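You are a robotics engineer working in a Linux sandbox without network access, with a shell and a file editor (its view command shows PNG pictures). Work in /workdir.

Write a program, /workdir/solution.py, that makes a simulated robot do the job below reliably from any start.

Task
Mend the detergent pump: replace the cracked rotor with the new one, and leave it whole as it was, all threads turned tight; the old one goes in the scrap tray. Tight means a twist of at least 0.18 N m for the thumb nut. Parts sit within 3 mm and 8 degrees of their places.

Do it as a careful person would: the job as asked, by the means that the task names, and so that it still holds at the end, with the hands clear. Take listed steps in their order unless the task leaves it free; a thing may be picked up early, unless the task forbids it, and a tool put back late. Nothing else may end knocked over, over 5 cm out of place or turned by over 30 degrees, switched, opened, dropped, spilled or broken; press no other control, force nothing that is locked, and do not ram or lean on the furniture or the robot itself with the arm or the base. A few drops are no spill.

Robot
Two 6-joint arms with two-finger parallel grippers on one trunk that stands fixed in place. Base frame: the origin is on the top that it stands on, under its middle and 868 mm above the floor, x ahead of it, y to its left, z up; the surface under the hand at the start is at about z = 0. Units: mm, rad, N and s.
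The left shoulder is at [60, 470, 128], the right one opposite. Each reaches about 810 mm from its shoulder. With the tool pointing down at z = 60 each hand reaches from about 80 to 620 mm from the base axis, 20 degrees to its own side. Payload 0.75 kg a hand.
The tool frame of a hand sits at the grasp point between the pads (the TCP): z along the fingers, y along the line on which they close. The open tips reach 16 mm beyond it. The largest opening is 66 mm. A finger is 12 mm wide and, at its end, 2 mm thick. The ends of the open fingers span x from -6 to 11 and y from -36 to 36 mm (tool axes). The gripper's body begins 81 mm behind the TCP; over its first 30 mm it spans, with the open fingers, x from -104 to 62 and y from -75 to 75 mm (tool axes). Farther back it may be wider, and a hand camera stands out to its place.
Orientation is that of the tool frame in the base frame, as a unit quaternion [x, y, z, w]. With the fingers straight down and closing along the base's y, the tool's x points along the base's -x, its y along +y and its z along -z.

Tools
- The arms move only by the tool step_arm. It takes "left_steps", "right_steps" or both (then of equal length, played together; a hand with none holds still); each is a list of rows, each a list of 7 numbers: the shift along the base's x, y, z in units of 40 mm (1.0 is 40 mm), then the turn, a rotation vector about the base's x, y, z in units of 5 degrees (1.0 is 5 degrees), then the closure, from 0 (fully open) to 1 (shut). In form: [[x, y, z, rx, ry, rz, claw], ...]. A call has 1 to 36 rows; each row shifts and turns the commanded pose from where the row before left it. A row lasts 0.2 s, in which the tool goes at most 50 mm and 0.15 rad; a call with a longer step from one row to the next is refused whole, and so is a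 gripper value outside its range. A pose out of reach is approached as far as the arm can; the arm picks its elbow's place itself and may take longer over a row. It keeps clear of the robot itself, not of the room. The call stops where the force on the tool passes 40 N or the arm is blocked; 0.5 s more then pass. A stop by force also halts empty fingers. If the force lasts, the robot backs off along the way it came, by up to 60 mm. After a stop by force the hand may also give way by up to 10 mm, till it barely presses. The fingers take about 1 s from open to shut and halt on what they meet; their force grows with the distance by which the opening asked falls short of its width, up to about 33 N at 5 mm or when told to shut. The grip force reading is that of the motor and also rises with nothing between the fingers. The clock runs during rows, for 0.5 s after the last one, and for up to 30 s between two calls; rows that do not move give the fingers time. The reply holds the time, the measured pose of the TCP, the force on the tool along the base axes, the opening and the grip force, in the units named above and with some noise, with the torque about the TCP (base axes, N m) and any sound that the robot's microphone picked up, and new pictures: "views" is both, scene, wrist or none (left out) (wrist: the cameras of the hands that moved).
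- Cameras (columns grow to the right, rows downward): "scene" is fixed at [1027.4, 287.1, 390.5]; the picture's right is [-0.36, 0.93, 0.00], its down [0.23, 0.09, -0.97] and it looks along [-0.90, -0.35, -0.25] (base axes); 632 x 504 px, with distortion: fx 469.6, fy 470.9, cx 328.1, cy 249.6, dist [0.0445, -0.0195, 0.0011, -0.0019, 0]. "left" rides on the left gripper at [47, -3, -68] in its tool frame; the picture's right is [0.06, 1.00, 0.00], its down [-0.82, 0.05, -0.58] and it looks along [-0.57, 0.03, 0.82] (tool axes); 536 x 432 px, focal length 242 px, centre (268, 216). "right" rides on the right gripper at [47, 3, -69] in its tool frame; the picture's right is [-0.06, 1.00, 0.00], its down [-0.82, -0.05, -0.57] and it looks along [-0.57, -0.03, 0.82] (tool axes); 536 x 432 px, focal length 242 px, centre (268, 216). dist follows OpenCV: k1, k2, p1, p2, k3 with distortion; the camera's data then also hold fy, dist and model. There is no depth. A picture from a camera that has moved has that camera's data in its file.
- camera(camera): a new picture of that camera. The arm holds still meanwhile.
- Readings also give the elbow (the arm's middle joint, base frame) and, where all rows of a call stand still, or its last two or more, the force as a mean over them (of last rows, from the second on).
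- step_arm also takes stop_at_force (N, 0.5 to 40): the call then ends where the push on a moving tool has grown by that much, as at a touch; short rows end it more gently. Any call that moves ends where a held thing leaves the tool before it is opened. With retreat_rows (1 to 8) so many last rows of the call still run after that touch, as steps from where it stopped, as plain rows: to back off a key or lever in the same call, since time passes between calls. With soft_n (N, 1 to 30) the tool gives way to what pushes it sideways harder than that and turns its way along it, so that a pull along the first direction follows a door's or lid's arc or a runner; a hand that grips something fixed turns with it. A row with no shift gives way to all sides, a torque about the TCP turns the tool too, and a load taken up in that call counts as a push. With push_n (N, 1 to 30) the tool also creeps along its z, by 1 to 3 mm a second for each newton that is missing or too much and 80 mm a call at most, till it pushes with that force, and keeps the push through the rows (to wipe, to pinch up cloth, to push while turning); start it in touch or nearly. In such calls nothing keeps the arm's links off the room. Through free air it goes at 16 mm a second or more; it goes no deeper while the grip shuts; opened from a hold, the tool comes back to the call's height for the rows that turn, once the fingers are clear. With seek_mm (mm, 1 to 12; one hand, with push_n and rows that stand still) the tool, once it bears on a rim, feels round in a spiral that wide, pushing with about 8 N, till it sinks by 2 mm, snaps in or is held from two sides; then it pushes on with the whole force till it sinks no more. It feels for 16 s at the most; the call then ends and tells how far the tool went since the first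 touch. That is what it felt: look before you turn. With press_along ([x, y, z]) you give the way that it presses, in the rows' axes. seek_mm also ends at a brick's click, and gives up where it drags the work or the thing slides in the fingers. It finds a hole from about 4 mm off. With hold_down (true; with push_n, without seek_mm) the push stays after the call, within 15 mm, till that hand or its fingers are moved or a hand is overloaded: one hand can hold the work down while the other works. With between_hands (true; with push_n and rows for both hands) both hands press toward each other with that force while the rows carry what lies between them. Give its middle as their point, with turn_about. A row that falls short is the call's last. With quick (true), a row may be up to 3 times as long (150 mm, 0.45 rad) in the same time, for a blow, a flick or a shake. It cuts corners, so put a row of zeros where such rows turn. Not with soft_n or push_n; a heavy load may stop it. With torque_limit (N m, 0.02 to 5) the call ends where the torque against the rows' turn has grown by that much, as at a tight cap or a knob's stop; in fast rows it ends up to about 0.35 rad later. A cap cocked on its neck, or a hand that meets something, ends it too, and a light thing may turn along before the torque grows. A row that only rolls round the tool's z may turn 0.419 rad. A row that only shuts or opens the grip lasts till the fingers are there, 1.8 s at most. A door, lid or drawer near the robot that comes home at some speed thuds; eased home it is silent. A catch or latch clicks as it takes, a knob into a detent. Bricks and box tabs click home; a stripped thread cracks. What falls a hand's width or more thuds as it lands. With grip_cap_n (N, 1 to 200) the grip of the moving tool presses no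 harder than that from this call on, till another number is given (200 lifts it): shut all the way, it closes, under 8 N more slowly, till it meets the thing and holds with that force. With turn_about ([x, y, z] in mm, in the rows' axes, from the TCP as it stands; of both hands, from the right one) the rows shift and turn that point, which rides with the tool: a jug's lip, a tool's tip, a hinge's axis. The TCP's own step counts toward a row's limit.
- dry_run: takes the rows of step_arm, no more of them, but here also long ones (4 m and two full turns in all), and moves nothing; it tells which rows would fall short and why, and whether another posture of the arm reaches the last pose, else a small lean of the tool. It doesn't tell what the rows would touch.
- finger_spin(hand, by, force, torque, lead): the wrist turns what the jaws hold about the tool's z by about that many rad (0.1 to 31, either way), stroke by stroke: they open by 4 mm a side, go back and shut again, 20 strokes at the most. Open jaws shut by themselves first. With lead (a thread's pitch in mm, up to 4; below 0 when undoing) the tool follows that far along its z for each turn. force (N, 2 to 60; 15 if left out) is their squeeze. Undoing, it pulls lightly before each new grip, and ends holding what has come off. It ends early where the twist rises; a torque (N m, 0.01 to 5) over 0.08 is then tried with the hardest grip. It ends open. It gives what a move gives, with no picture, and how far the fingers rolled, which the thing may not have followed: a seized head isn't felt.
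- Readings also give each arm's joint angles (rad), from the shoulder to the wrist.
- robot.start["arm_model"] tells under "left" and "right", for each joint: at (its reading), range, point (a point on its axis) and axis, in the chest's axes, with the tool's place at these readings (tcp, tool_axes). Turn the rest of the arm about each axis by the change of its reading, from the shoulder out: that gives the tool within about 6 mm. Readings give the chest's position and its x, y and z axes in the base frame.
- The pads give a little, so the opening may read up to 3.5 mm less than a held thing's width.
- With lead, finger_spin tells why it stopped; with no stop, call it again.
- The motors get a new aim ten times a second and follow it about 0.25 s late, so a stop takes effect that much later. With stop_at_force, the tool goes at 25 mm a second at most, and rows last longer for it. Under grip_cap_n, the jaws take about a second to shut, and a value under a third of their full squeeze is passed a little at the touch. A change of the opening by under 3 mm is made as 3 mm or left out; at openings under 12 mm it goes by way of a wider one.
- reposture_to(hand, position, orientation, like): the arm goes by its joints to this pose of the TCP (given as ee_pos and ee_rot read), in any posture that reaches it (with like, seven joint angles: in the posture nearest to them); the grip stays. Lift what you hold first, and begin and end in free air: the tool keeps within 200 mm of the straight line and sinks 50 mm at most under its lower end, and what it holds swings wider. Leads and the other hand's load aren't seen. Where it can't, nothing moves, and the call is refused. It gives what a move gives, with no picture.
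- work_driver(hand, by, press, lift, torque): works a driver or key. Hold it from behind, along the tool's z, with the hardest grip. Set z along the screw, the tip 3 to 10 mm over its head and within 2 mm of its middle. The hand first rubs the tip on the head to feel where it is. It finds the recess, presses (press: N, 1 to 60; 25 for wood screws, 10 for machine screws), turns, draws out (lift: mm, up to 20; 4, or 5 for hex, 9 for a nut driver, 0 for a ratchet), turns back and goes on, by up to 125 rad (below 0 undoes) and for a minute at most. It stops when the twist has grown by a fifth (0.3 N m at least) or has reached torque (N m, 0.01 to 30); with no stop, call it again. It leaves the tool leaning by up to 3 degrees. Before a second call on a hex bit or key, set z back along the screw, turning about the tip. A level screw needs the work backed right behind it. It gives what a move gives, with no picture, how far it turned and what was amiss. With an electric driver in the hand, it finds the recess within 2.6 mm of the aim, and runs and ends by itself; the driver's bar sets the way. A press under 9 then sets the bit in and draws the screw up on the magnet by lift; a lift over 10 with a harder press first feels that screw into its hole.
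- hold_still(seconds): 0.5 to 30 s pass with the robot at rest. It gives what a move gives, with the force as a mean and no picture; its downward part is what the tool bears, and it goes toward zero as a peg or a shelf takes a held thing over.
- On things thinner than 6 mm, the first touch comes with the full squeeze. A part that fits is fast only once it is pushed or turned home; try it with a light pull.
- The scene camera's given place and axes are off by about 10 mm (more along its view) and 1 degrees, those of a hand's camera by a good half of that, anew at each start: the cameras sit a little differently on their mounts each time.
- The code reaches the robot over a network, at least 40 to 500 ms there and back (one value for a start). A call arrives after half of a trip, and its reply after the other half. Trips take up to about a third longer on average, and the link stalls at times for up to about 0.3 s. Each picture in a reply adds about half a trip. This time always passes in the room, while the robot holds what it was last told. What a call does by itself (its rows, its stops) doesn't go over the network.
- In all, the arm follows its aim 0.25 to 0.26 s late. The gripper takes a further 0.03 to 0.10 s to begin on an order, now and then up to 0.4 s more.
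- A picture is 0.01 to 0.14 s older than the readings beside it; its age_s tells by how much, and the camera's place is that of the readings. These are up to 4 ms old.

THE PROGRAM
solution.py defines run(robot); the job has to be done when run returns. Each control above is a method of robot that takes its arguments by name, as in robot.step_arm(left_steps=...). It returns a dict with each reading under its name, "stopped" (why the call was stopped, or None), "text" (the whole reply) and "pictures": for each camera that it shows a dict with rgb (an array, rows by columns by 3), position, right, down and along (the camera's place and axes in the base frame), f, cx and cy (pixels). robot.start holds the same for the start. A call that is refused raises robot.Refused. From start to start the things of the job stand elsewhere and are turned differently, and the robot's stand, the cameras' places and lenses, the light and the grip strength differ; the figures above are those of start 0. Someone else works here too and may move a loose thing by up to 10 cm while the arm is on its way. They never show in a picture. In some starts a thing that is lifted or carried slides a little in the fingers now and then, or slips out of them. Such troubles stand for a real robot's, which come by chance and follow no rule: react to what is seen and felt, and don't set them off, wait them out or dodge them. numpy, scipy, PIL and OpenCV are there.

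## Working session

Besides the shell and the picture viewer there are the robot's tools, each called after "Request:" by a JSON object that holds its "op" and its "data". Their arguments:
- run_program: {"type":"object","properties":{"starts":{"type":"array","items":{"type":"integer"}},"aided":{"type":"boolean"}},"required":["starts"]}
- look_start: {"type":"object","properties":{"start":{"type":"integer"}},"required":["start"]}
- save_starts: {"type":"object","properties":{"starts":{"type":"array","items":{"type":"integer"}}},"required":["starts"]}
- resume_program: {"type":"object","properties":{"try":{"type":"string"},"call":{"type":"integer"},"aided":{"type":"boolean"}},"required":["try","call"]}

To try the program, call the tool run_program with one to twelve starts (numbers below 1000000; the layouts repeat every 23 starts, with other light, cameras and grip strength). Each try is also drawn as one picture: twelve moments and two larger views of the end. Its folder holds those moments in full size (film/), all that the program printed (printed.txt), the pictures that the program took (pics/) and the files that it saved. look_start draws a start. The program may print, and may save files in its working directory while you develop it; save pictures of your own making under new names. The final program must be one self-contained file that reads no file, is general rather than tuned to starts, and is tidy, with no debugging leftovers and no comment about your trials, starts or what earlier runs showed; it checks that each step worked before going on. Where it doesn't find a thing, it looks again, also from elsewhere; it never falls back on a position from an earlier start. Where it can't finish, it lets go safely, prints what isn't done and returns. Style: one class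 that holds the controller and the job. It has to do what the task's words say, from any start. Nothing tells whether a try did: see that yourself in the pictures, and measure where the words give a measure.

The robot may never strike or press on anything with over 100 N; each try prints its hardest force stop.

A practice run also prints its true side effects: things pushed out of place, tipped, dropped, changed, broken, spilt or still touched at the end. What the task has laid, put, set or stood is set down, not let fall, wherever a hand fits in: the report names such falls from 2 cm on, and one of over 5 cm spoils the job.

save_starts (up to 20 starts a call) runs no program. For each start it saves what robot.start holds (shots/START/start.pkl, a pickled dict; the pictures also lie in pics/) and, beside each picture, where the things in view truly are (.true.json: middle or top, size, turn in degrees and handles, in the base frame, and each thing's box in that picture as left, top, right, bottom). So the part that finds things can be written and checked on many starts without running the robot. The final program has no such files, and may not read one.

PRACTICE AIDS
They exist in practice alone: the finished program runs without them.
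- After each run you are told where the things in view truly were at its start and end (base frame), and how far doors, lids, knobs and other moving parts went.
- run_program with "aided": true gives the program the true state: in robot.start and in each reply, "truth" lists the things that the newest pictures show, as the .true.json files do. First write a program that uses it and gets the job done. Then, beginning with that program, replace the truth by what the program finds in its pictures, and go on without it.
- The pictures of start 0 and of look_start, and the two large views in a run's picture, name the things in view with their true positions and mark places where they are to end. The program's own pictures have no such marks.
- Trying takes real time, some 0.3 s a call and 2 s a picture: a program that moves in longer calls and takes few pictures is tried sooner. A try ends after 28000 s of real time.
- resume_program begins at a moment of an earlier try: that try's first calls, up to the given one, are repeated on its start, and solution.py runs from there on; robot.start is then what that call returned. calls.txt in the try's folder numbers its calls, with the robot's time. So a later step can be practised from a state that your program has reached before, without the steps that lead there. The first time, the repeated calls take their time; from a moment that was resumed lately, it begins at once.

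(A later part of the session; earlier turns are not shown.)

```bash
cd /workdir && sed -n 283,680p dev/job.py
```

```text
        """The target, turned about the tool's z till the last joint stands at roll."""
        return target @ pose(turn=(0, 0, self.joints_for(target)[5] - roll))

    def pressing(self, depth):
        """The change of the command that presses straight down, as a sinking by depth mm would."""
        lever = self.forward(self.joints)[1][2]
        return -depth * lever / STIFFNESS / (lever @ (lever / STIFFNESS))

    # ------------------------------------------------------------ motion

    def play(self, rows, **options):
        """Runs rows of shifts (mm) and turns (rad); tells whether no torque limit ended them."""
        rows = as_steps(rows, self.claw)
        for first in range(0, len(rows), 36):
            self.snap()  #D
            dropping = self.held and self.held not in self.nuts_on and self.drop_at and (self.drop_at - self.reading['t']) / 0.2 < min(len(rows), 28)  #D
            if dropping:  #D
                k = max(int((self.drop_at - self.reading['t']) / 0.2), 0)  #D
                rows = (rows + [[0.0] * 7 for _ in range(3)])[:k + 3] + [[0.0] * 6 + [1.0] for _ in range(2)]  #D
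                for r in rows[k:k + 3]: r[6] = max(1 - (self.reading['left_width'] + 9) / 66, 0)  #D
                self.drop_at, self.drops = None, self.drops + 1  #D
            self.reading = self.robot.step_arm(left_steps=rows[first:first + 36], **options)
            entry = {k: v for k, v in self.reading.items() if k not in ('pictures', 'text', 'truth')}  #D
            entry.update(extra=[l for l in self.reading['text'].split('\n') if not l.startswith(('t:', 'left_', 'left joints', 'right_', 'chest', 'stops so far'))], rows=len(rows), options=options, truth=self.reading.get('truth'))  #D
            self.log.append(entry)  #D
            if entry['extra'] or entry['stopped']: self.note('   !!', entry['extra'])  #D
            if dropping:  #D
                self.note('DROP', self.held, self.show(self.hand()))  #D
                if not self.reading['stopped']:  #D
                    frame = self.forward(self.command)[0]  #D
                    for r in rows: frame = nudged(frame, np.r_[np.array(r[:3]) * 40, np.radians(np.array(r[3:6]) * 5)])  #D
                    self.joints = self.solve(self.read_pose()); self.command = self.rest = self.solve(frame)  #D
                    raise RuntimeError('dropped')  #D
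            self.joints = self.solve(self.read_pose())
            stop = self.reading['stopped']
            if stop:
                self.command = self.rest = self.joints + self.lag
                if 'torque grew' not in stop:
                    raise RuntimeError(stop.split(';')[0])
                return False
        return True

    def rows_between(self, before, command, pace):
        """Rows that take the commanded pose from one set of joint angles to another: a large roll, then a line."""
        start, end, roll = self.forward(before)[0], self.forward(command)[0], command[5] - before[5]
        rolls = min(abs(roll), np.linalg.norm(gap(end, start)[3:])) > 0.3 or abs(roll) > np.pi
        spins = int(np.ceil(abs(roll) / 0.41)) * rolls
        rows = [np.r_[0, 0, 0, -start[:3, 2] * roll / spins] for _ in range(spins)]
        way = gap(end, start @ pose(turn=(0, 0, -roll if spins else 0)))
        count = int(np.ceil(max(np.linalg.norm(way[:3]) / pace, np.linalg.norm(way[3:]) / 0.14, 1)))
        return rows + [way / count] * count

    def meets_itself(self, target, opening):
        """Whether the robot's own body keeps the folded arm from coming down to a target."""
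        command = self.joints_for(target) + self.lag
        if command[2] < FOLDED or (np.hypot(*target[2, :2]) < 0.2 and apart(target, self.shoulder) > 185):
            return False
        above = self.joints_for(self.within_reach(raised(target, 70))) + self.lag
        rows = self.rows_between(self.command, above, 150) + self.rows_between(above, command, 150)
        steps = as_steps(rows, 1 - opening / FULL_OPENING)[:36]
        if DRY: self.note('dry', self.show(target), self.robot.dry_run(left_steps=steps)['text'][:200])  #D
        return f' {len(steps)} (row' in self.robot.dry_run(left_steps=steps)['text']

    def drive(self, command, pace=30, **options):
        self.play(self.rows_between(self.command, command, pace), **options)
        self.command = command
        self.check_width()

    def follow(self, frames, **options):
        """Takes the commanded pose through these frames, one to a row; tells whether it got to their end."""
        frames = [self.forward(self.command)[0]] + frames
        through = self.play([gap(after, before) for before, after in zip(frames, frames[1:])], **options)
        if through:
            self.command = self.rest = self.solve(frames[-1])
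        self.check_width()
        return through

    def move(self, target, tolerance=8.0, pace=30, tries=6):
        """Brings the hand to the target, making up for the joints' friction and learning how they sag."""
        stray = self.lag - np.clip(self.lag, -MOST_LAG, MOST_LAG)    # no sag, but the robot's command has shifted
        self.command, self.lag = self.command - stray, self.lag - stray
        goal, lag = self.joints_for(target), self.lag
        for _ in range(tries):
            need = goal - self.joints
            way = np.sign(need) * (np.abs(need) > 0.0008)
            self.rest = goal + self.lag
            self.drive(self.rest + way * DEAD_BAND, pace)
            miss = gap(self.hand(), target)
            distance = np.linalg.norm(miss[:3])
            self.note('      move', self.show(target), 'miss', miss[:3], np.degrees(miss[3:]), 'lag', self.lag * 1000, 'F', self.reading['left_contact_force'])  #D
            blocked = distance > 3 and miss[:3] @ self.reading['left_contact_force'] > 15 * distance
            if blocked:
                break
            gain = 0.6 * min(1, 12 / (np.linalg.norm(miss * (1, 1, 1, 150, 150, 150)) + 0.1))
            self.lag = self.lag + gain * np.abs(way) * (goal - self.joints)
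            self.rest = goal + self.lag
            if np.linalg.norm(miss * (1, 1, 0.5, 30, 30, 15)) < tolerance:
                return
        if distance > 2.2:
            self.lag, self.rest = lag, self.joints + lag
        if distance > 5 and not blocked:
            self.command = self.rest    # the robot drops the part of a command that it can't follow
        if distance > tolerance + 5:
            raise RuntimeError('the hand did not get to its place')

    def touch(self, target, depth=0.0, pace=4):
        """Goes to the target where something may be in the way, and presses on; returns the height left over."""
        goal = self.joints_for(target)
        need = goal - self.joints
        self.rest = goal + self.lag + self.pressing(depth)
        self.drive(self.rest + np.clip(need / 0.004, -1, 1) * DEAD_BAND, pace)
        miss = gap(self.hand(), target)
        self.note('    touch', self.show(target), depth, 'miss', miss[:3], np.degrees(miss[3:]), 'F', self.reading['left_contact_force'])  #D
        return miss[2]

    def wiggle(self, target, depth, size):
        """Presses toward the target while circling sideways, out to size mm and back; returns the height left."""
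        goal = self.joints_for(target) + self.lag + self.pressing(depth)
        sideways = np.linalg.inv(self.forward(goal)[1])[:, :2]
        path = []
        for step, radius in enumerate(np.interp(np.arange(19), (0, 5, 11, 18), (0.3, 1, 1, 0))):
            change = sideways @ (np.cos(1.2 * step), np.sin(1.2 * step))
            path.append(goal + radius * (change * size + np.clip(change / 0.002, -1, 1) * DEAD_BAND))
        self.follow([self.forward(joints)[0] for joints in path])
        miss = gap(self.hand(), target)
        self.note('    wiggle', depth, size, 'miss', miss[:3], np.degrees(miss[3:]), 'F', self.reading['left_contact_force'])  #D
        return miss[2]

    def set_fingers(self, opening, force=200):
        claw = 1 - opening / FULL_OPENING
        if claw != self.claw or not opening:
            self.claw = claw
            self.drive(self.rest, grip_cap_n=force)
            self.drive(self.rest)
            self.note('    fingers', opening, '->', self.reading['left_width'], self.reading['left_finger_force'])  #D

    def rise(self, height):
        if height > 3:
            self.move(self.within_reach(raised(self.hand(), height)), tolerance=10, pace=20)

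    def cruise_level(self, frame):
        """The height at which a hand that is turned like this frame, and what it holds, clear everything."""
        points = np.vstack([FINGERTIPS] + ([solid(self.held, self.hold)] if self.held else []))
        return CRUISE - (points @ frame[2, :3]).min()

    def travel(self, target, tolerance=8.0):
        """Goes to the target over the top of the pump, unless it is close by.

        Large rolls are made away from the trunk, and with a part in the hand over the table rather than the pump.
        """
        level = max(self.cruise_level(self.hand()), self.cruise_level(target))
        way = gap(target, self.hand())
        pace = 22 if self.held else 35
        if np.linalg.norm(way[:2]) > 12 or np.linalg.norm(way[3:]) > 0.25:
            self.rise(level - self.hand()[2, 3])
            above = self.within_reach(raised(target, level - target[2, 3])) if target[2, 3] < level else target
            if abs(self.joints_for(target)[5] - self.joints[5]) > 0.3:
                from_trunk = apart(self.hand(), pose())
                if self.held and apart(self.hand(), self.pump()) < 50 and apart(above, pose()) > TRUNK_ROOM:
                    self.move(self.rolled(above, self.joints[5]), 15, pace)
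                elif from_trunk < TRUNK_ROOM:
                    away = self.hand()[:2, 3] * (TRUNK_ROOM / from_trunk - 1)
                    self.move(self.within_reach(pose((*away, 0)) @ self.hand()), 15, pace)
            if above is not target:
                self.move(above, pace=pace)
        self.move(target, tolerance, pace)

    # ------------------------------------------------------------ seeing

    def forget(self):
        """Starts the filter afresh."""
        self.state = np.zeros(21)
        self.doubt = spread(*LOCAL_SIGMA, 0.1, 0.1, 3, *[0.06] * 3, 7, 7, 9, *[0.012] * 3, 50, 50, 1)
        self.calibration = None                     # the filter as it stands when only the fingers have been seen
        self.pump_known = False

    def look(self, reaches=(8, 5, 3, 2)):
        """A picture from the hand's camera; the held thing and the pump in it update their estimates."""
        self.drive(self.rest, views='wrist')
        picture = self.reading['pictures']['left']
        if self.gains is None:
            self.gains = colour_gains(picture['rgb'])
        view = make_view(picture, self.gains)
        fingers = finger_shape(self.reading['left_width'])
        if not self.calibration:
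            self.calibrate_camera(view, fingers)
        view['hidden'] = silhouettes(view, fingers, inverse(self.mount()))
        self.log[-1].update(held=self.held, hold=self.hold, state=self.state.copy(), doubt=self.doubt.copy(), flags=(self.rotor, self.has_cover, dict(self.nuts_on)), loose=dict(self.loose))  #D
        if self.held:
            self.measure_hold(view)
        way = gap(self.read_pose(), self.last_look)
        kept = 0.95 * np.exp(-np.linalg.norm(way * (1, 1, 1, 20, 20, 20)) / 120)
        self.state[LOCAL] *= kept
        self.doubt[LOCAL] *= kept
        self.doubt[:, LOCAL] *= kept
        self.doubt[LOCAL, LOCAL] += (1 - kept ** 2) * spread(*LOCAL_SIGMA)
        self.last_look = self.read_pose()
        view['pump seen'] = self.pump_known and self.track_pump(view, reaches)
        view['camera'] = self.hand() @ self.mount()
        self.log[-1].update(state_after=self.state.copy(), hold_after=self.hold)  #D
        return view

    def look_from(self, target):
        """A picture from a target, or from as near to it as the hand gets."""
        with suppress(RuntimeError):
            self.travel(target, tolerance=12)
        return self.look()

    def calibrate_camera(self, view, fingers):
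        """Finds from the fingers' outlines how the camera sits on its mount."""
        def frames_of(state):
            return [inverse(nudged(self.given_mount, state[MOUNT]))]

        fits = []
        for shift in [(0, 0, 0)] + list(product((-6, 6), (-6, 6), (-8, 8))):
            start = self.state.copy()
            start[MOUNT][:3] = shift
            fits.append(fit_shape([view], fingers, frames_of, self.state, self.doubt, (30, 20, 12, 6, 3, 2), start))
        state, doubt, _, share = max(fits, key=lambda fit: fit[3])
        self.note('camera', state[MOUNT][:3], np.degrees(state[MOUNT][3:]), share)  #D
        if share > 0.8:
            self.calibration = state, doubt
            self.state, self.doubt = state.copy(), doubt.copy()

    def fit_pump(self, view, state, doubt, reaches):
        read = self.read_pose()

        def frames_of(state):
            camera = nudged(read, hand_error(state)) @ nudged(self.given_mount, state[MOUNT])
            return [inverse(camera) @ pose((*state[PUMP][:2], 0), (0, 0, state[PUMP][2]))]

        shape = pump_shape(self.rotor, self.has_cover, self.nuts_on)
        return fit_shape([view], shape, frames_of, state, doubt, reaches)

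    def track_pump(self, view, reaches):
        """Corrects the estimate of the hand's pose by the pump's outlines; tells whether they were seen."""
        state, doubt, good, share = self.fit_pump(view, self.state, self.doubt, reaches)
        seen = good >= 35 and share >= 0.5
        if not seen and apart(self.hand(), self.pump()) > 70:
            wider = self.doubt + spread(*4 * LOCAL_SIGMA, *[0] * 15)
            state, doubt, good, share = self.fit_pump(view, self.state, wider, (24, 16, 10, 6, 3, 2))
            seen = good > 65 and share > 0.65
            self.note('    wide', seen)  #D
        self.note('    pump', good, share, 'err', hand_error(state)[:3], np.degrees(hand_error(state)[3:6]), 'hand', self.show(nudged(self.read_pose(), hand_error(state))))  #D
        if seen:
            self.state, self.doubt = state, doubt
        return seen

    def pump_guesses(self, view):
        """Places and turns of the pump that a picture suggests: by the rotor's orange knob, or by two black nuts."""
        def round_patches(colour, height, width):
            patches = [patch_of(view, pixels, height) for pixels in blobs(view, colour)]
            return [patch[:2, 3] for patch, breadth, length in patches
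                    if breadth > 0.3 * width and length < 2 * width and apart(patch, self.shoulder) < 660]

        for first, second in combinations(round_patches('black', NUT_SEAT + 12, 25), 2):
            if abs(np.linalg.norm(second - first) - 84) < 12:
                yield *(first + second) / 2, wrapped(np.arctan2(*(second - first)[::-1]) + np.pi / 2, np.pi)
        for knob, yaw in product(round_patches('orange', 77, 14), np.arange(-6, 6) * np.pi / 12):
            yield *knob, yaw

    def spot_pump(self, view):
        """Looks for the pump anywhere in a picture; tells whether it is there."""
        fits = [self.fit_pump(view, np.r_[self.state[:PUMP.start], guess], self.doubt, (14, 10, 8, 6, 4, 3, 2))
                for guess in self.pump_guesses(view)]
        self.note('spot', [(f[2], round(float(f[3]), 2)) for f in fits])  #D
        fits = [fit for fit in fits if fit[2] > 80 and fit[3] > 0.6]
        if fits:
            self.state, self.doubt, _, _ = max(fits, key=lambda fit: fit[2])
        return bool(fits)

    def pump_outlines(self, view):
        shape = pump_shape(self.rotor, self.has_cover, self.nuts_on)
        return silhouettes(view, shape, inverse(view['camera']) @ self.pump())

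    def outlines(self, view, names):
        return [polygon for name in names
                for polygon in silhouettes(view, THINGS[name]['shape'], inverse(view['camera']) @ self.loose[name])]

    def twins(self, name):
        """The other loose things that look just like this one."""
        return [other for other in self.loose if other != name and THINGS[other] is THINGS[name]]

    def is_twin(self, name, place):
        return any(apart(middle(name, place), middle(name, self.loose[other])) < 14 for other in self.twins(name))

    def measure(self, views, name, guess, doubt, reaches=(14, 9, 5, 3, 2)):
        """Fits a thing's place near a guess; returns it with the count and the share of good outline samples.

        The doubt about the guess is given for its position and its turn; each further view may be a little off.
        """
        def frames_of(numbers):
            shifts = [np.zeros(3), *numbers[6:].reshape(-1, 3)]
            return [to_camera @ pose(shift) @ nudged(guess, numbers) for to_camera, shift in zip(to_cameras, shifts)]

        def in_front(view):
            points = carried(inverse(self.pump()), [middle(name, guess)[:3, 3], view['camera'][:3, 3]])
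            return (np.r_[points.min(0) - (45, 60, 50), (-45, -60) - points.max(0)[:2]] > 0).any()

        to_cameras = [inverse(view['camera']) for view in views]
        views = [{**view, 'hidden': view['hidden'] + ([] if in_front(view) else self.pump_outlines(view))
                  + self.outlines(view, self.twins(name))} for view in views]
        sigmas = [*doubt, *[1.3] * 3 * (len(views) - 1)]
        numbers, _, good, share = fit_shape(views, THINGS[name]['shape'], frames_of, np.zeros(len(sigmas)),
                                            spread(*sigmas), reaches)
        return nudged(guess, numbers), good, share

    def remeasure(self, view, name):
        """Tells whether a loose thing is still about where it was, and notes its place."""
        guess, slant = self.loose[name], np.hypot(*self.hand()[2, :2])
        free_tilt = 0.002 if tilt(guess) < 0.02 else 0.04
        doubt = (7, 7, 1 + 5 * slant, free_tilt, free_tilt, 0.15)
        place, good, share = max((self.measure([view], name, pose(shift) @ guess, doubt) for shift in NEARBY),
                                 key=lambda fit: fit[1] * fit[2])
        self.note('    remeasure', name, self.show(place), good, share)  #D
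        if good < 18 or share < 0.55 - 0.2 * slant:
            return False
        self.loose[name] = place
        return True

    def patches(self, view, name):
        """Frames at the patches of a picture that have a thing's colour and about its size."""
        thing = THINGS[name]
        least, breadth, length = sorted(thing['size'])
        known = []
        if thing is NUT:
            known = self.outlines(view, set(self.loose) - {name, 'cover', 'tray'})
            for nut, height in self.nuts_on.items():
                known += silhouettes(view, NUT_SHAPE, inverse(view['camera']) @ self.nut_seat(nut, height))
        found = []
        for pixels in blobs(view, thing['colour'], known):
            patch, across, along = patch_of(view, pixels, thing['size'][2] / 2)
            sized = 0.4 * least < across < 1.6 * breadth + 20 and 0.35 * length < along < 1.6 * length + 20
            on_panel = clearance(patch_of(view, pixels, 62)[0][None, :3, 3], self.control_panel()) < 0
            if sized and not on_panel and 90 < apart(patch, self.shoulder) < 700:
                found.append(patch)
        return found

    def ways_to_lie(self, view, name, patch):
        """Rough poses in which a thing, on the table or on the pump, would show as this patch."""
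        eye = view['camera'][:3, 3]
        for turn, yaw, level in product(THINGS[name]['tilts'], np.arange(8) * np.pi / 4, (0, 50, 68)):
            frame = pose(turn=(0, 0, heading(patch) + yaw)) @ pose(turn=(*turn, 0))
            centre = middle(name, frame)[:3, 3]
            height = level + centre[2] - solid(name, frame)[:, 2].min()
            place = eye + (patch[:3, 3] - eye) * (eye[2] - height) / (eye[2] - patch[2, 3])
            if not level or (np.abs(carried(inverse(self.pump()), place)[:2]) < (60, 75)).all():
                yield pose(place - centre) @ frame

    def likely_places(self, view, name, guess):
        """The poses of a thing near a guess that fit one picture, the best first."""
        free_tilt = 0.3 if len(THINGS[name]['tilts']) > 1 else 0.002
        fits = [self.measure([view], name, start, (12, 12, 25 * free_tilt + 1, free_tilt, free_tilt, 0.4))
                for patch in self.patches(view, name) if apart(patch, guess) < 70
                for start in self.ways_to_lie(view, name, patch)]
        places = []
        for place, good, share in sorted(fits, key=lambda fit: -fit[1] * fit[2] ** 2):
            differs = all(np.linalg.norm(place[:3, 2:] * (20, 1) - other[:3, 2:] * (20, 1)) > 7 for other in places)
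            if good > 12 and share > 0.45 and differs and not self.is_twin(name, place):
                places.append(place)
        return places[:12]

    def best_place(self, views, name, places):
        """Of these poses of a thing, the one on which all pictures agree best; None if they agree on none."""
        free_tilt = 0.2 if len(THINGS[name]['tilts']) > 1 else 0.002
        fits = [self.measure(views, name, place, (8, 8, 50 * free_tilt + 1, free_tilt, free_tilt, 0.2),
                             (16, 10, 6, 4, 3, 2)) for place in places]
        fits.sort(key=lambda fit: -fit[1] * fit[2] ** 2)
        for place, good, share in fits[:4]: self.note('    candidate', name, middle(name, place)[:3, 3], 'low', solid(name, place)[:, 2].min(), 'tilt', np.degrees(tilt(place)), 'yaw', np.degrees(heading(place)), good, share)  #D
        for place, good, share in fits:
            plausible = -7 - self.failures < solid(name, place)[:, 2].min() < 86 and not self.is_twin(name, place)
            if good > 35 and share > 0.55 and plausible:
                return self.settled(name, place)
        return None

    def settled(self, name, place):
        """A measured pose made to agree with the table: with nothing to lean on, a nearly level thing lies flat."""
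        _, length, height = THINGS[name]['size']
        points = np.vstack([carried(place, footprint(name)), solid(name, place)])
        alone = points[:, 2].min() < 12 and clearance(points, self.obstacles(but=name)) > 8
        if tilt(place) < (0.3 if alone else 6 / length):
            place = middle(name, place) @ pose((0, 0, -height / 2), (0, 0, heading(place)))
        floor = TRAY_FLOOR if name != 'tray' and self.in_tray(place, 0) else 0
        lowest = solid(name, place)[:, 2].min()
        return raised(place, np.clip(lowest, floor, floor + 1.5 if alone else np.inf) - lowest)

    def holds(self):
        return abs(self.reading['left_width'] - span(self.held, self.hold)) < 4.5

    def check_width(self):
        if self.held and not self.holds():
            raise RuntimeError(f'the {self.held} has left the fingers')

    def measure_hold(self, view):
        """Measures how the held thing sits in the fingers."""
        shape = THINGS[self.held]['shape']
        to_camera = inverse(self.mount())
        free_yaw = 0.05 if 'rotor' in self.held else 0.005
```

```bash
cd /workdir && sed -n 680,1050p dev/job.py
```

```text
        free_yaw = 0.05 if 'rotor' in self.held else 0.005
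        fits = [fit_shape([view], shape, lambda change: [to_camera @ nudged(self.hold, change)], np.zeros(6),
                          spread(shift, 0.3, shift, 0.006, lean, free_yaw), reaches)
                for shift, lean, reaches in ((1.6, 0.015, (8, 5, 3, 2)), (4, 0.12, (20, 12, 7, 4, 3, 2)))]
        change, _, _, share = fits[0] if fits[0][2] > 0.85 * fits[1][2] else fits[1]
        self.note('    hold', self.held, self.hold[:3, 3], [(f[2], round(float(f[3]), 2), f[0][:3].round(1).tolist(), np.degrees(f[0][3:]).round(1).tolist()) for f in fits])  #D
        if share > 0.5:
            self.hold = nudged(self.hold, change)
        view['hold seen'] = share > 0.5
        view['hidden'] = view['hidden'] + silhouettes(view, shape, to_camera @ self.hold)

    def is_bare(self, spot, points):
        """Whether nothing but the table and known things is at these points; looks past a held thing if need be."""
        for aside in (0, 170, -170):
            target = self.viewpoint(spot, 220) @ pose((0, aside, 0))
            if aside and self.room_for(target, FULL_OPENING, self.obstacles()) < 40:
                continue
            view = self.look_from(target)
            pixels = project(view, carried(inverse(view['camera']), points))
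            border = pixels[hull(pixels)].astype(np.int32)
            region = cv2.fillConvexPoly(np.zeros(view['size'][::-1], np.uint8), border, 1)
            region = without(region, view['hidden'] + self.pump_outlines(view) + self.outlines(view, self.loose), 8)
            self.note('    bare', aside, 100 * colour_mask(view, 'table')[region > 0].sum() / (region.sum() + 1), region.sum() / cv2.contourArea(border))  #D
            if region.sum() > 0.5 * cv2.contourArea(border):
                return colour_mask(view, 'table')[region > 0].mean() > 0.99
        return False

    # ------------------------------------------------------------ knowing where things are

    def find_pump(self, targets):
        for target in targets:
            if self.calibration:
                self.state, self.doubt = (part.copy() for part in self.calibration)
            self.pump_known = False
            view = self.look_from(target)
            if self.calibration and self.spot_pump(view):
                self.pump_known = True
                return
        raise RuntimeError('the pump was not found')

    def survey(self):
        """Finds the pump, and settles the camera's and the hand's errors on it."""
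        self.forget()
        self.find_pump(self.lookouts())
        self.find_pump([self.viewpoint(self.pump(), height) for height in (185, 220)])
        seen = 0
        for turn, *position in SURVEY_VIEWS:
            above = pose(self.pump()[:3, 3], (0, 0, self.bearing(self.pump()) + turn))
            self.travel(self.within_reach(above @ hand_at(position, 0)))
            seen += self.look((16, 10, 6, 3, 2))['pump seen']
        self.note('surveyed', seen, self.state[PUMP][:2], np.degrees(self.state[PUMP][2]), 'mount', self.state[MOUNT][:3], np.degrees(self.state[MOUNT][3:]), 'const', self.state[CONSTANT][:3], np.degrees(self.state[CONSTANT][3:]))  #D
        if seen < len(SURVEY_VIEWS) - 1:
            raise RuntimeError('the pump was not seen well enough')
        self.doubt = spread(*LOCAL_SIGMA, *[1e-5] * 15)

    def control_panel(self):
        """Boxes around the machine's control panel and its knobs; a thing that lies against it shows where it ends."""
        panel = self.pump() @ pose((240, 148, 0))
        gaps = [clearance(solid(name, place), [(panel, (80, 225, 64))]) for name, place in self.loose.items()]
        overlap = -2 * np.clip(min(gaps, default=0), -12, 0)
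        return [(panel, (80 - overlap, 225 - overlap, 64)), (panel, (40, 210 - overlap, 86))]

    def obstacles(self, but=None):
        """Boxes around the pump's parts, the arm's foot, the trunk, the panel and the things that lie about."""
        sizes = [(90, 120, 50), (24, 164, 8), (56, 56, 64), (14, 98, 64), (86, 36, 60)]
        sizes += [(14, 14, 78)] * bool(self.rotor) + [(56, 110, NUT_SEAT)] * self.has_cover
        boxes = [(self.pump(), size) for size in sizes] + self.control_panel()
        boxes += [(self.pump(stud), (26, 26, NUT_SEAT + 16 + self.nuts_on[nut]) if nut in self.nuts_on else (7, 7, 83))
                  for nut, stud in STUDS.items()]
        boxes += [(self.shoulder, (190, 190, 20)), (self.shoulder, (110, 110, 200)),
                  (pose(), (96, 96, 50)), (pose(), (70, 70, 100)), (pose(), (50, 64, 600))]
        return boxes + [box for name, place in self.loose.items() if name != but for box in boxes_of(name, place)]

    def viewpoint(self, place, height):
        """A pose of the hand from which the camera looks down on a place."""
        target = self.outward(hand_at((*place[:2, 3], height), self.bearing(place)), 15 - 0.25 * (height - 135))
        shortfall = max(0, 125 - apart(target, pose()))
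        return self.within_reach(pose((*target[:2, 3] / apart(target, pose()) * shortfall, 0)) @ target)

    def side_views(self, place):
        """Poses of the hand from which the camera sees a place at a slant, one from either side."""
        targets, boxes = [], self.obstacles()
        for side in (-1, 1):
            for turn in (1.1, 0.6, 1.7, 0.2):
                facing = pose((*place[:2, 3], 0), (0, 0, self.bearing(place) + side * turn))
                target = facing @ hand_at((-90, 0, CRUISE + 25 + place[2, 3] / 2), 0)
                if self.room_for(target, FULL_OPENING, boxes) > 15:
                    targets.append(target)
                    break
        return targets

    def lookouts(self):
        """Poses of the hand from which the camera sees all of the table, a little different after each failure."""
        turn, height = 9 * np.sin(2.4 * self.failures), 270 - 25 * (self.failures % 3)
        return [self.shoulder @ pose(turn=(0, 0, np.radians(angle + turn))) @ hand_at((radius, 0, height), 0)
                for radius, angle in LOOKOUTS]

    def inspect(self, name, guess):
        """Looks at a place from three sides for a thing that may lie there in any way; returns its pose or None."""
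        views = [self.look_from(self.viewpoint(guess, 150))]
        places = self.likely_places(views[0], name, guess)
        self.note('  inspect', name, guess[:3, 3], len(places), self.truly(name))  #D
        if not places:
            return None
        views += [self.look_from(target) for target in self.side_views(middle(name, places[0]))]
        return self.best_place(views, name, places)

    def search(self, name):
        """Finds a thing: from above its last place, then from all round."""
        last, checked = self.loose.get(name, self.pump()), []
        if not self.held:
            self.set_fingers(FULL_OPENING)
        for target in [self.viewpoint(last, 260)] + self.lookouts():
            for patch in sorted(self.patches(self.look_from(target), name), key=lambda patch: apart(patch, last)):
                if sum(apart(patch, other) < 25 for other in checked) > 1:
                    continue
                checked.append(patch)
                place = self.inspect(name, patch)
                if place is not None:
                    self.note('found', name, middle(name, place)[:3, 3], 'tilt', np.degrees(tilt(place)), 'yaw', np.degrees(heading(place)), 'rel', self.show(place)[:3], self.truly(name))  #D
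                    self.loose[name] = place if place[:3, 1] @ last[:3, 1] > 0 else place @ pose(turn=(0, 0, np.pi))
                    return
        raise RuntimeError(f'the {name} was not found')

    def locate(self, name):
        """Looks afresh for a loose thing; returns its place."""
        if name in self.loose:
            if self.remeasure(self.look_from(self.viewpoint(self.loose[name], 150)), name):
                return self.loose[name]
        self.search(name)
        return self.loose[name]

    def lose(self, name, place):
        """Notes that a thing is no longer where it should be, but somewhere near this place."""
        self.nuts_on.pop(name, None)
        self.has_cover &= name != 'cover'
        self.rotor = None if name == self.rotor else self.rotor
        self.lost, self.loose[name] = name, place

    def find_lost(self):
        name = self.lost
        self.search(name)
        self.lost = None
        if name in STUDS and apart(self.loose[name], self.nut_seat(name)) < 3 and tilt(self.loose[name]) < 0.02:
            self.nuts_on[name] = self.loose.pop(name)[2, 3] - NUT_SEAT

    def free_spot(self, name):
        """A place near the pump where a thing can be set down and picked up again, seen to be empty."""
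        def awkwardness(spot):
            cramped = max(0, 260 - min(apart(spot, pose()), apart(spot, self.shoulder)))
            return apart(spot, self.pump()) + cramped

        boxes, refused = self.obstacles(but=self.held), []
        spots = [self.pump() @ pose((x, y, 0), (0, 0, yaw)) for x in range(-180, 151, 15) for y in range(-240, 211, 15)
                 for yaw in ((0, np.pi / 2) if name == 'cover' else (0,))]
        for spot in sorted(spots, key=awkwardness):
            if not 190 < apart(spot, self.shoulder) < 480 or apart(spot, pose()) < TRUNK_ROOM + 5:
                continue
            if clearance(carried(spot, footprint(name)), boxes + refused) < 32:
                continue
            if max(self.room_for(spot @ inverse(hold), opening_for(name, hold), boxes)
                   for hold in (hold_on(name, turn) for turn in (0, np.pi))) < 14:
                continue
            if self.is_bare(spot, carried(spot, footprint(name, 34))):
                self.note('spot for', name, self.show(spot))  #D
                return spot
            refused.append((spot, (1, 1, 1)))
            if len(refused) > 10:
                break
        raise RuntimeError(f'there is no room for the {name}')

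    # ------------------------------------------------------------ handling

    def room_for(self, target, opening, boxes):
        """The clearance of the open hand at a target and on its way there; none if the arm can't get there."""
        slant = np.hypot(*target[2, :2])
        if not self.reaches(target, ROLL_RANGE) or (slant > 0.2 and not self.reaches(target @ pose((0, 0, -45)))):
            return -np.inf
        fingers = carried(raised(target, 4), finger_points(opening))
        body = carried(target, np.vstack([BODY_POINTS, BODY_POINTS - (0, 0, 45)]))
        room = min(clearance(np.vstack([fingers, body]), boxes), body[:, 2].min()) - 6 * slant
        return -np.inf if room > -8 and self.meets_itself(target, opening) else room

    def best_hold(self, name, place):
        """The hold on a thing that needs least turning over, leaves the hand most room and faces the pump."""
        boxes, best = self.obstacles(but=name), (-np.inf, -np.inf, None)
        for against, hold in ways_to_hold(name, place):
            if best[0] > 25 - against:
                break
            target = place @ inverse(hold)
            if clearance(carried(raised(target, 4), swept_points(name, hold)), boxes) < 0:
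                continue
            room = self.room_for(target, opening_for(name, hold), boxes)
            toward = np.tanh((place[:3, 3] - self.pump()[:3, 3]) @ target[:3, 0] / 100)
            against += 15 * sum(np.linalg.norm(gap(target, other) * (1, 1, 1, 50, 50, 50)) < 25 for other in self.vain)
            merit = 3 * min(room, 6) + 0.4 * min(room, 15) + 20 * min(room - 2, 0) + toward - against
            best = max(best, (merit, room, hold), key=lambda option: option[0])
        self.note('pick', name, self.show(place), 'merit', best[0], 'room', best[1], *(() if best[2] is None else ('hold up', best[2][:3, 2], 'hand lean', lean_of((place @ inverse(best[2]))[2, :3]))))  #D
        return best[2] if best[1] > -2 else None

    def drag_clear(self, name):
        """Sets the shut fingers on a thing that lies too close to something else, and drags it into the open."""
        place, boxes = self.loose[name], self.obstacles(but=name)
        top = raised(middle(name, place), np.min(THINGS[name]['size'] / (np.abs(place[2, :3]) + 1e-6)) / 2)
        turns = [pose(turn=(0, 0, yaw)) for yaw in np.arange(12) * np.pi / 6]
        target = max((top @ turn @ pose(turn=(0, np.pi + lean, 0)) @ pose((-3.5, 0, -16))
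                      for turn in turns for lean in LEANS),
                     key=lambda target: min(self.room_for(target, 0, boxes), 6) - 5 * target[2, 2])
        shift = max((pose(35 * turn[:3, 0]) for turn in turns),
                    key=lambda shift: min(clearance(carried(shift @ place, footprint(name)), boxes),
                                          self.room_for(shift @ target, 0, boxes)))
        self.note('drag', name, self.show(target), shift[:2, 3], 'room', self.room_for(target, 0, boxes), self.truly(name))  #D
        if self.room_for(target, 0, boxes) < -2 - self.failures / 2:
            raise RuntimeError(f'the hand has no room at the {name}')
        self.set_fingers(0)
        self.travel(raised(target, 25), tolerance=2.5)
        self.touch(target, depth=4)
        self.touch(shift @ target, depth=4)
        self.lose(name, shift @ place)
        self.rise(30)

    def grip(self, name, place, hold, force=200, tolerance=1.2):
        """Comes down over a thing whose place is known, and closes the fingers on it."""
        self.move(place @ inverse(hold), tolerance, pace=5)
        if self.reading['left_contact_force'][2] > 14:
            self.touch(raised(self.hand(), 2))
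        self.set_fingers(0, force)
        if abs(self.reading['left_width'] - span(name, hold)) > 3.5:
            raise RuntimeError(f'the fingers missed the {name}')
        self.held, self.hold = name, inverse(self.hand()) @ place
        self.hold[1, 3] = hold[1, 3]
        self.arm_drop()  #D

    def release(self):
        name, self.held = self.held, None
        self.set_fingers(opening_for(name, self.hold))

    def pick_up(self, name):
        """Takes a loose thing, looking again on the way down; tells whether it hangs straight and firm."""
        if self.failures and apart(self.loose[name], self.loose['tray']) < 160:
            self.locate('tray')
        hold = self.best_hold(name, self.locate(name))
        if hold is None or sum(apart(self.loose[name], other) < 30 for other in self.vain) > 3:
            self.vain = []
            self.drag_clear(name)
            raise RuntimeError(f'the {name} lay too close to something else')
        self.vain.append(self.loose[name] @ inverse(hold))
        self.set_fingers(opening_for(name, hold))
        clear = 24 - np.median(solid(name, hold)[:, 2]) + THINGS[name]['size'][2] / 2
        for back in (45, clear, clear, clear):
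            target = self.loose[name] @ inverse(hold) @ pose((0, 0, -back))
            if back == clear:
                self.move(target, tolerance=2.5)
            else:
                self.travel(self.within_reach(target), tolerance=2.5)
            if not self.remeasure(self.look(), name):
                self.lose(name, self.loose[name])
                raise RuntimeError(f'the {name} has been moved')
            if back == clear and np.linalg.norm((inverse(target) @ self.loose[name] @ inverse(hold))[:2, 3]) < 2.5:
                break
        self.grip(name, self.loose[name], hold)
        self.vain = []
        del self.loose[name]
        self.rise(20)
        seen = self.look()['hold seen']
        return seen and self.hold[2, 2] < -np.cos(0.2) and abs(self.hold[2, 3] - hold_on(name)[2, 3]) < 4.5

    def take(self, name):
        """Picks a thing up so that it hangs straight under the hand; if need be, stands it upright first."""
        for _ in range(6):
            place = self.loose[name]
            spot = None if self.is_aside(name) else self.free_spot(name)
            if self.pick_up(name):
                return
            self.note('regrasp', name, self.hold[:3, 2], self.hold[:3, 3])  #D
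            below = pose((*middle(name, self.hand() @ self.hold)[:2, 3], 0), (0, 0, heading(place)))
            if spot is None:
                spot = below if self.hold[2, 2] < -np.cos(0.2) and apart(below, place) < 15 else self.free_spot(name)
            self.set_down(spot)
        raise RuntimeError(f'the {name} could not be taken straight')

    def is_aside(self, name):
        """Whether a thing stands upright on the table."""
        place = self.loose[name]
        return tilt(place) < 0.05 and place[2, 3] < 8 and not self.in_tray(place, 0)

    def in_tray(self, place, margin):
        return bool((np.abs((inverse(self.loose['tray']) @ place)[:2, 3]) < (50 - margin, 40 - margin)).all())

    def put_aside(self, name):
        """Sees to it that a part that has come off the pump stands on the table."""
        if not self.is_aside(name):
            spot = self.free_spot(name)
            self.pick_up(name)
            self.set_down(spot)

    def suited(self, places):
        """Of places for the held thing, each with a weight for what speaks against it, the one that suits best."""
        def merit(option):
            against, place = option
            target = place @ inverse(self.hold)
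            room = min(self.room_for(target, opening_for(self.held, self.hold), boxes), 15)
            if room < 4:
                return room - 100
            return room - against - abs(self.joints_for(target)[5] - self.joints[5])

        boxes = self.obstacles()
        return max(places, key=merit)[1]

    def resting_place(self, spot):
        """The held thing's frame when it is down on a spot, as upright as the hand's lean allows."""
        name, places = self.held, []
        lean = np.clip(lean_of(self.hold[:3, 2]), LEANS[0], LEANS[-1]) if abs(self.hold[1, 2]) < 0.7 else 0
        turns = (0, np.pi) if name == 'cover' and abs(lean) < 0.2 else np.arange(12) * np.pi / 6
        for share in (1, 0.6, 0) if abs(lean) > 0.2 else (1,):
            hand = pose(turn=(0, np.pi + share * lean, 0))
            hand = pose(turn=(0, 0, -heading(hand @ self.hold))) @ hand
            lowest = np.vstack([solid(name, hand @ self.hold), carried(hand, FINGERTIPS)])[:, 2].min()
            lying = pose((*-middle(name, hand @ self.hold)[:2, 3], -lowest)) @ hand @ self.hold
            places += [(40 * (1 - share), spot @ pose(turn=(0, 0, turn)) @ lying) for turn in turns]
        return self.suited(places)

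    def set_down(self, spot, in_tray=False):
        name, place = self.held, self.resting_place(spot)
        self.note('set down', name, self.show(place), 'tilt', np.degrees(tilt(place)), 'hand lean', lean_of((place @ inverse(self.hold))[2, :3]))  #D
        self.travel(raised(place @ inverse(self.hold), 35))
        view = self.look()
        if in_tray and not (self.remeasure(view, 'tray') and self.in_tray(place, 28)):
            return self.set_down(self.locate('tray') @ pose((0, 0, TRAY_FLOOR)))
        self.move(raised(place @ inverse(self.hold), 9), tolerance=2.5, pace=10)
        sure = self.look()['hold seen'] and tilt(place) < 0.2 and self.hold[2, 2] < -np.cos(0.2)
        if self.touch(raised(place @ inverse(self.hold), -1 if sure else -5), depth=0.5) > (6 if sure else 14):
            raise RuntimeError(f'something lies under the {name}')
        self.touch(self.hand())
        self.loose[name] = pose((*place[:2, 3], spot[2, 3]), (0, 0, heading(place)))
        self.lost = None if sure else name
        self.release()
        self.rise(40)
        if self.lost:
            self.find_lost()

    def line_up(self, place, height):
        """Brings the held thing exactly over a place on the pump."""
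        self.travel(raised(place @ inverse(self.hold), height + 22))
        self.look()
        for _ in range(4):
            self.move(raised(place @ inverse(self.hold), height), tolerance=0.8, pace=8, tries=4)
            self.look()
            miss = gap(self.hand() @ self.hold, raised(place, height))
            self.note('  lined up', miss[:3], np.degrees(miss[3:]))  #D
            if np.linalg.norm(miss * (1, 1, 0.2, 20, 20, 20)) < 1:
                break

    def insert(self, place, height, slack):
        """Lowers the held thing from a height onto its seat, feeling for the fit where it catches."""
        target = place @ inverse(self.hold)
        left = height
        while left > slack:
            step = max(left - 5, -0.5)
            now = step + self.touch(raised(target, step), depth=1)
            for depth, size in ((5, 1.5), (7, 3)):
                if now > max(left - 3, slack):
                    now += self.wiggle(raised(target, now), depth, size)
            stalled, left = now > left - 1, now
            if stalled and left > slack + 2.5:
                raise RuntimeError(f'the {self.held} does not go home')
            if stalled:
                break
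        self.touch(raised(target, left), depth=4)
        self.touch(self.hand())
```

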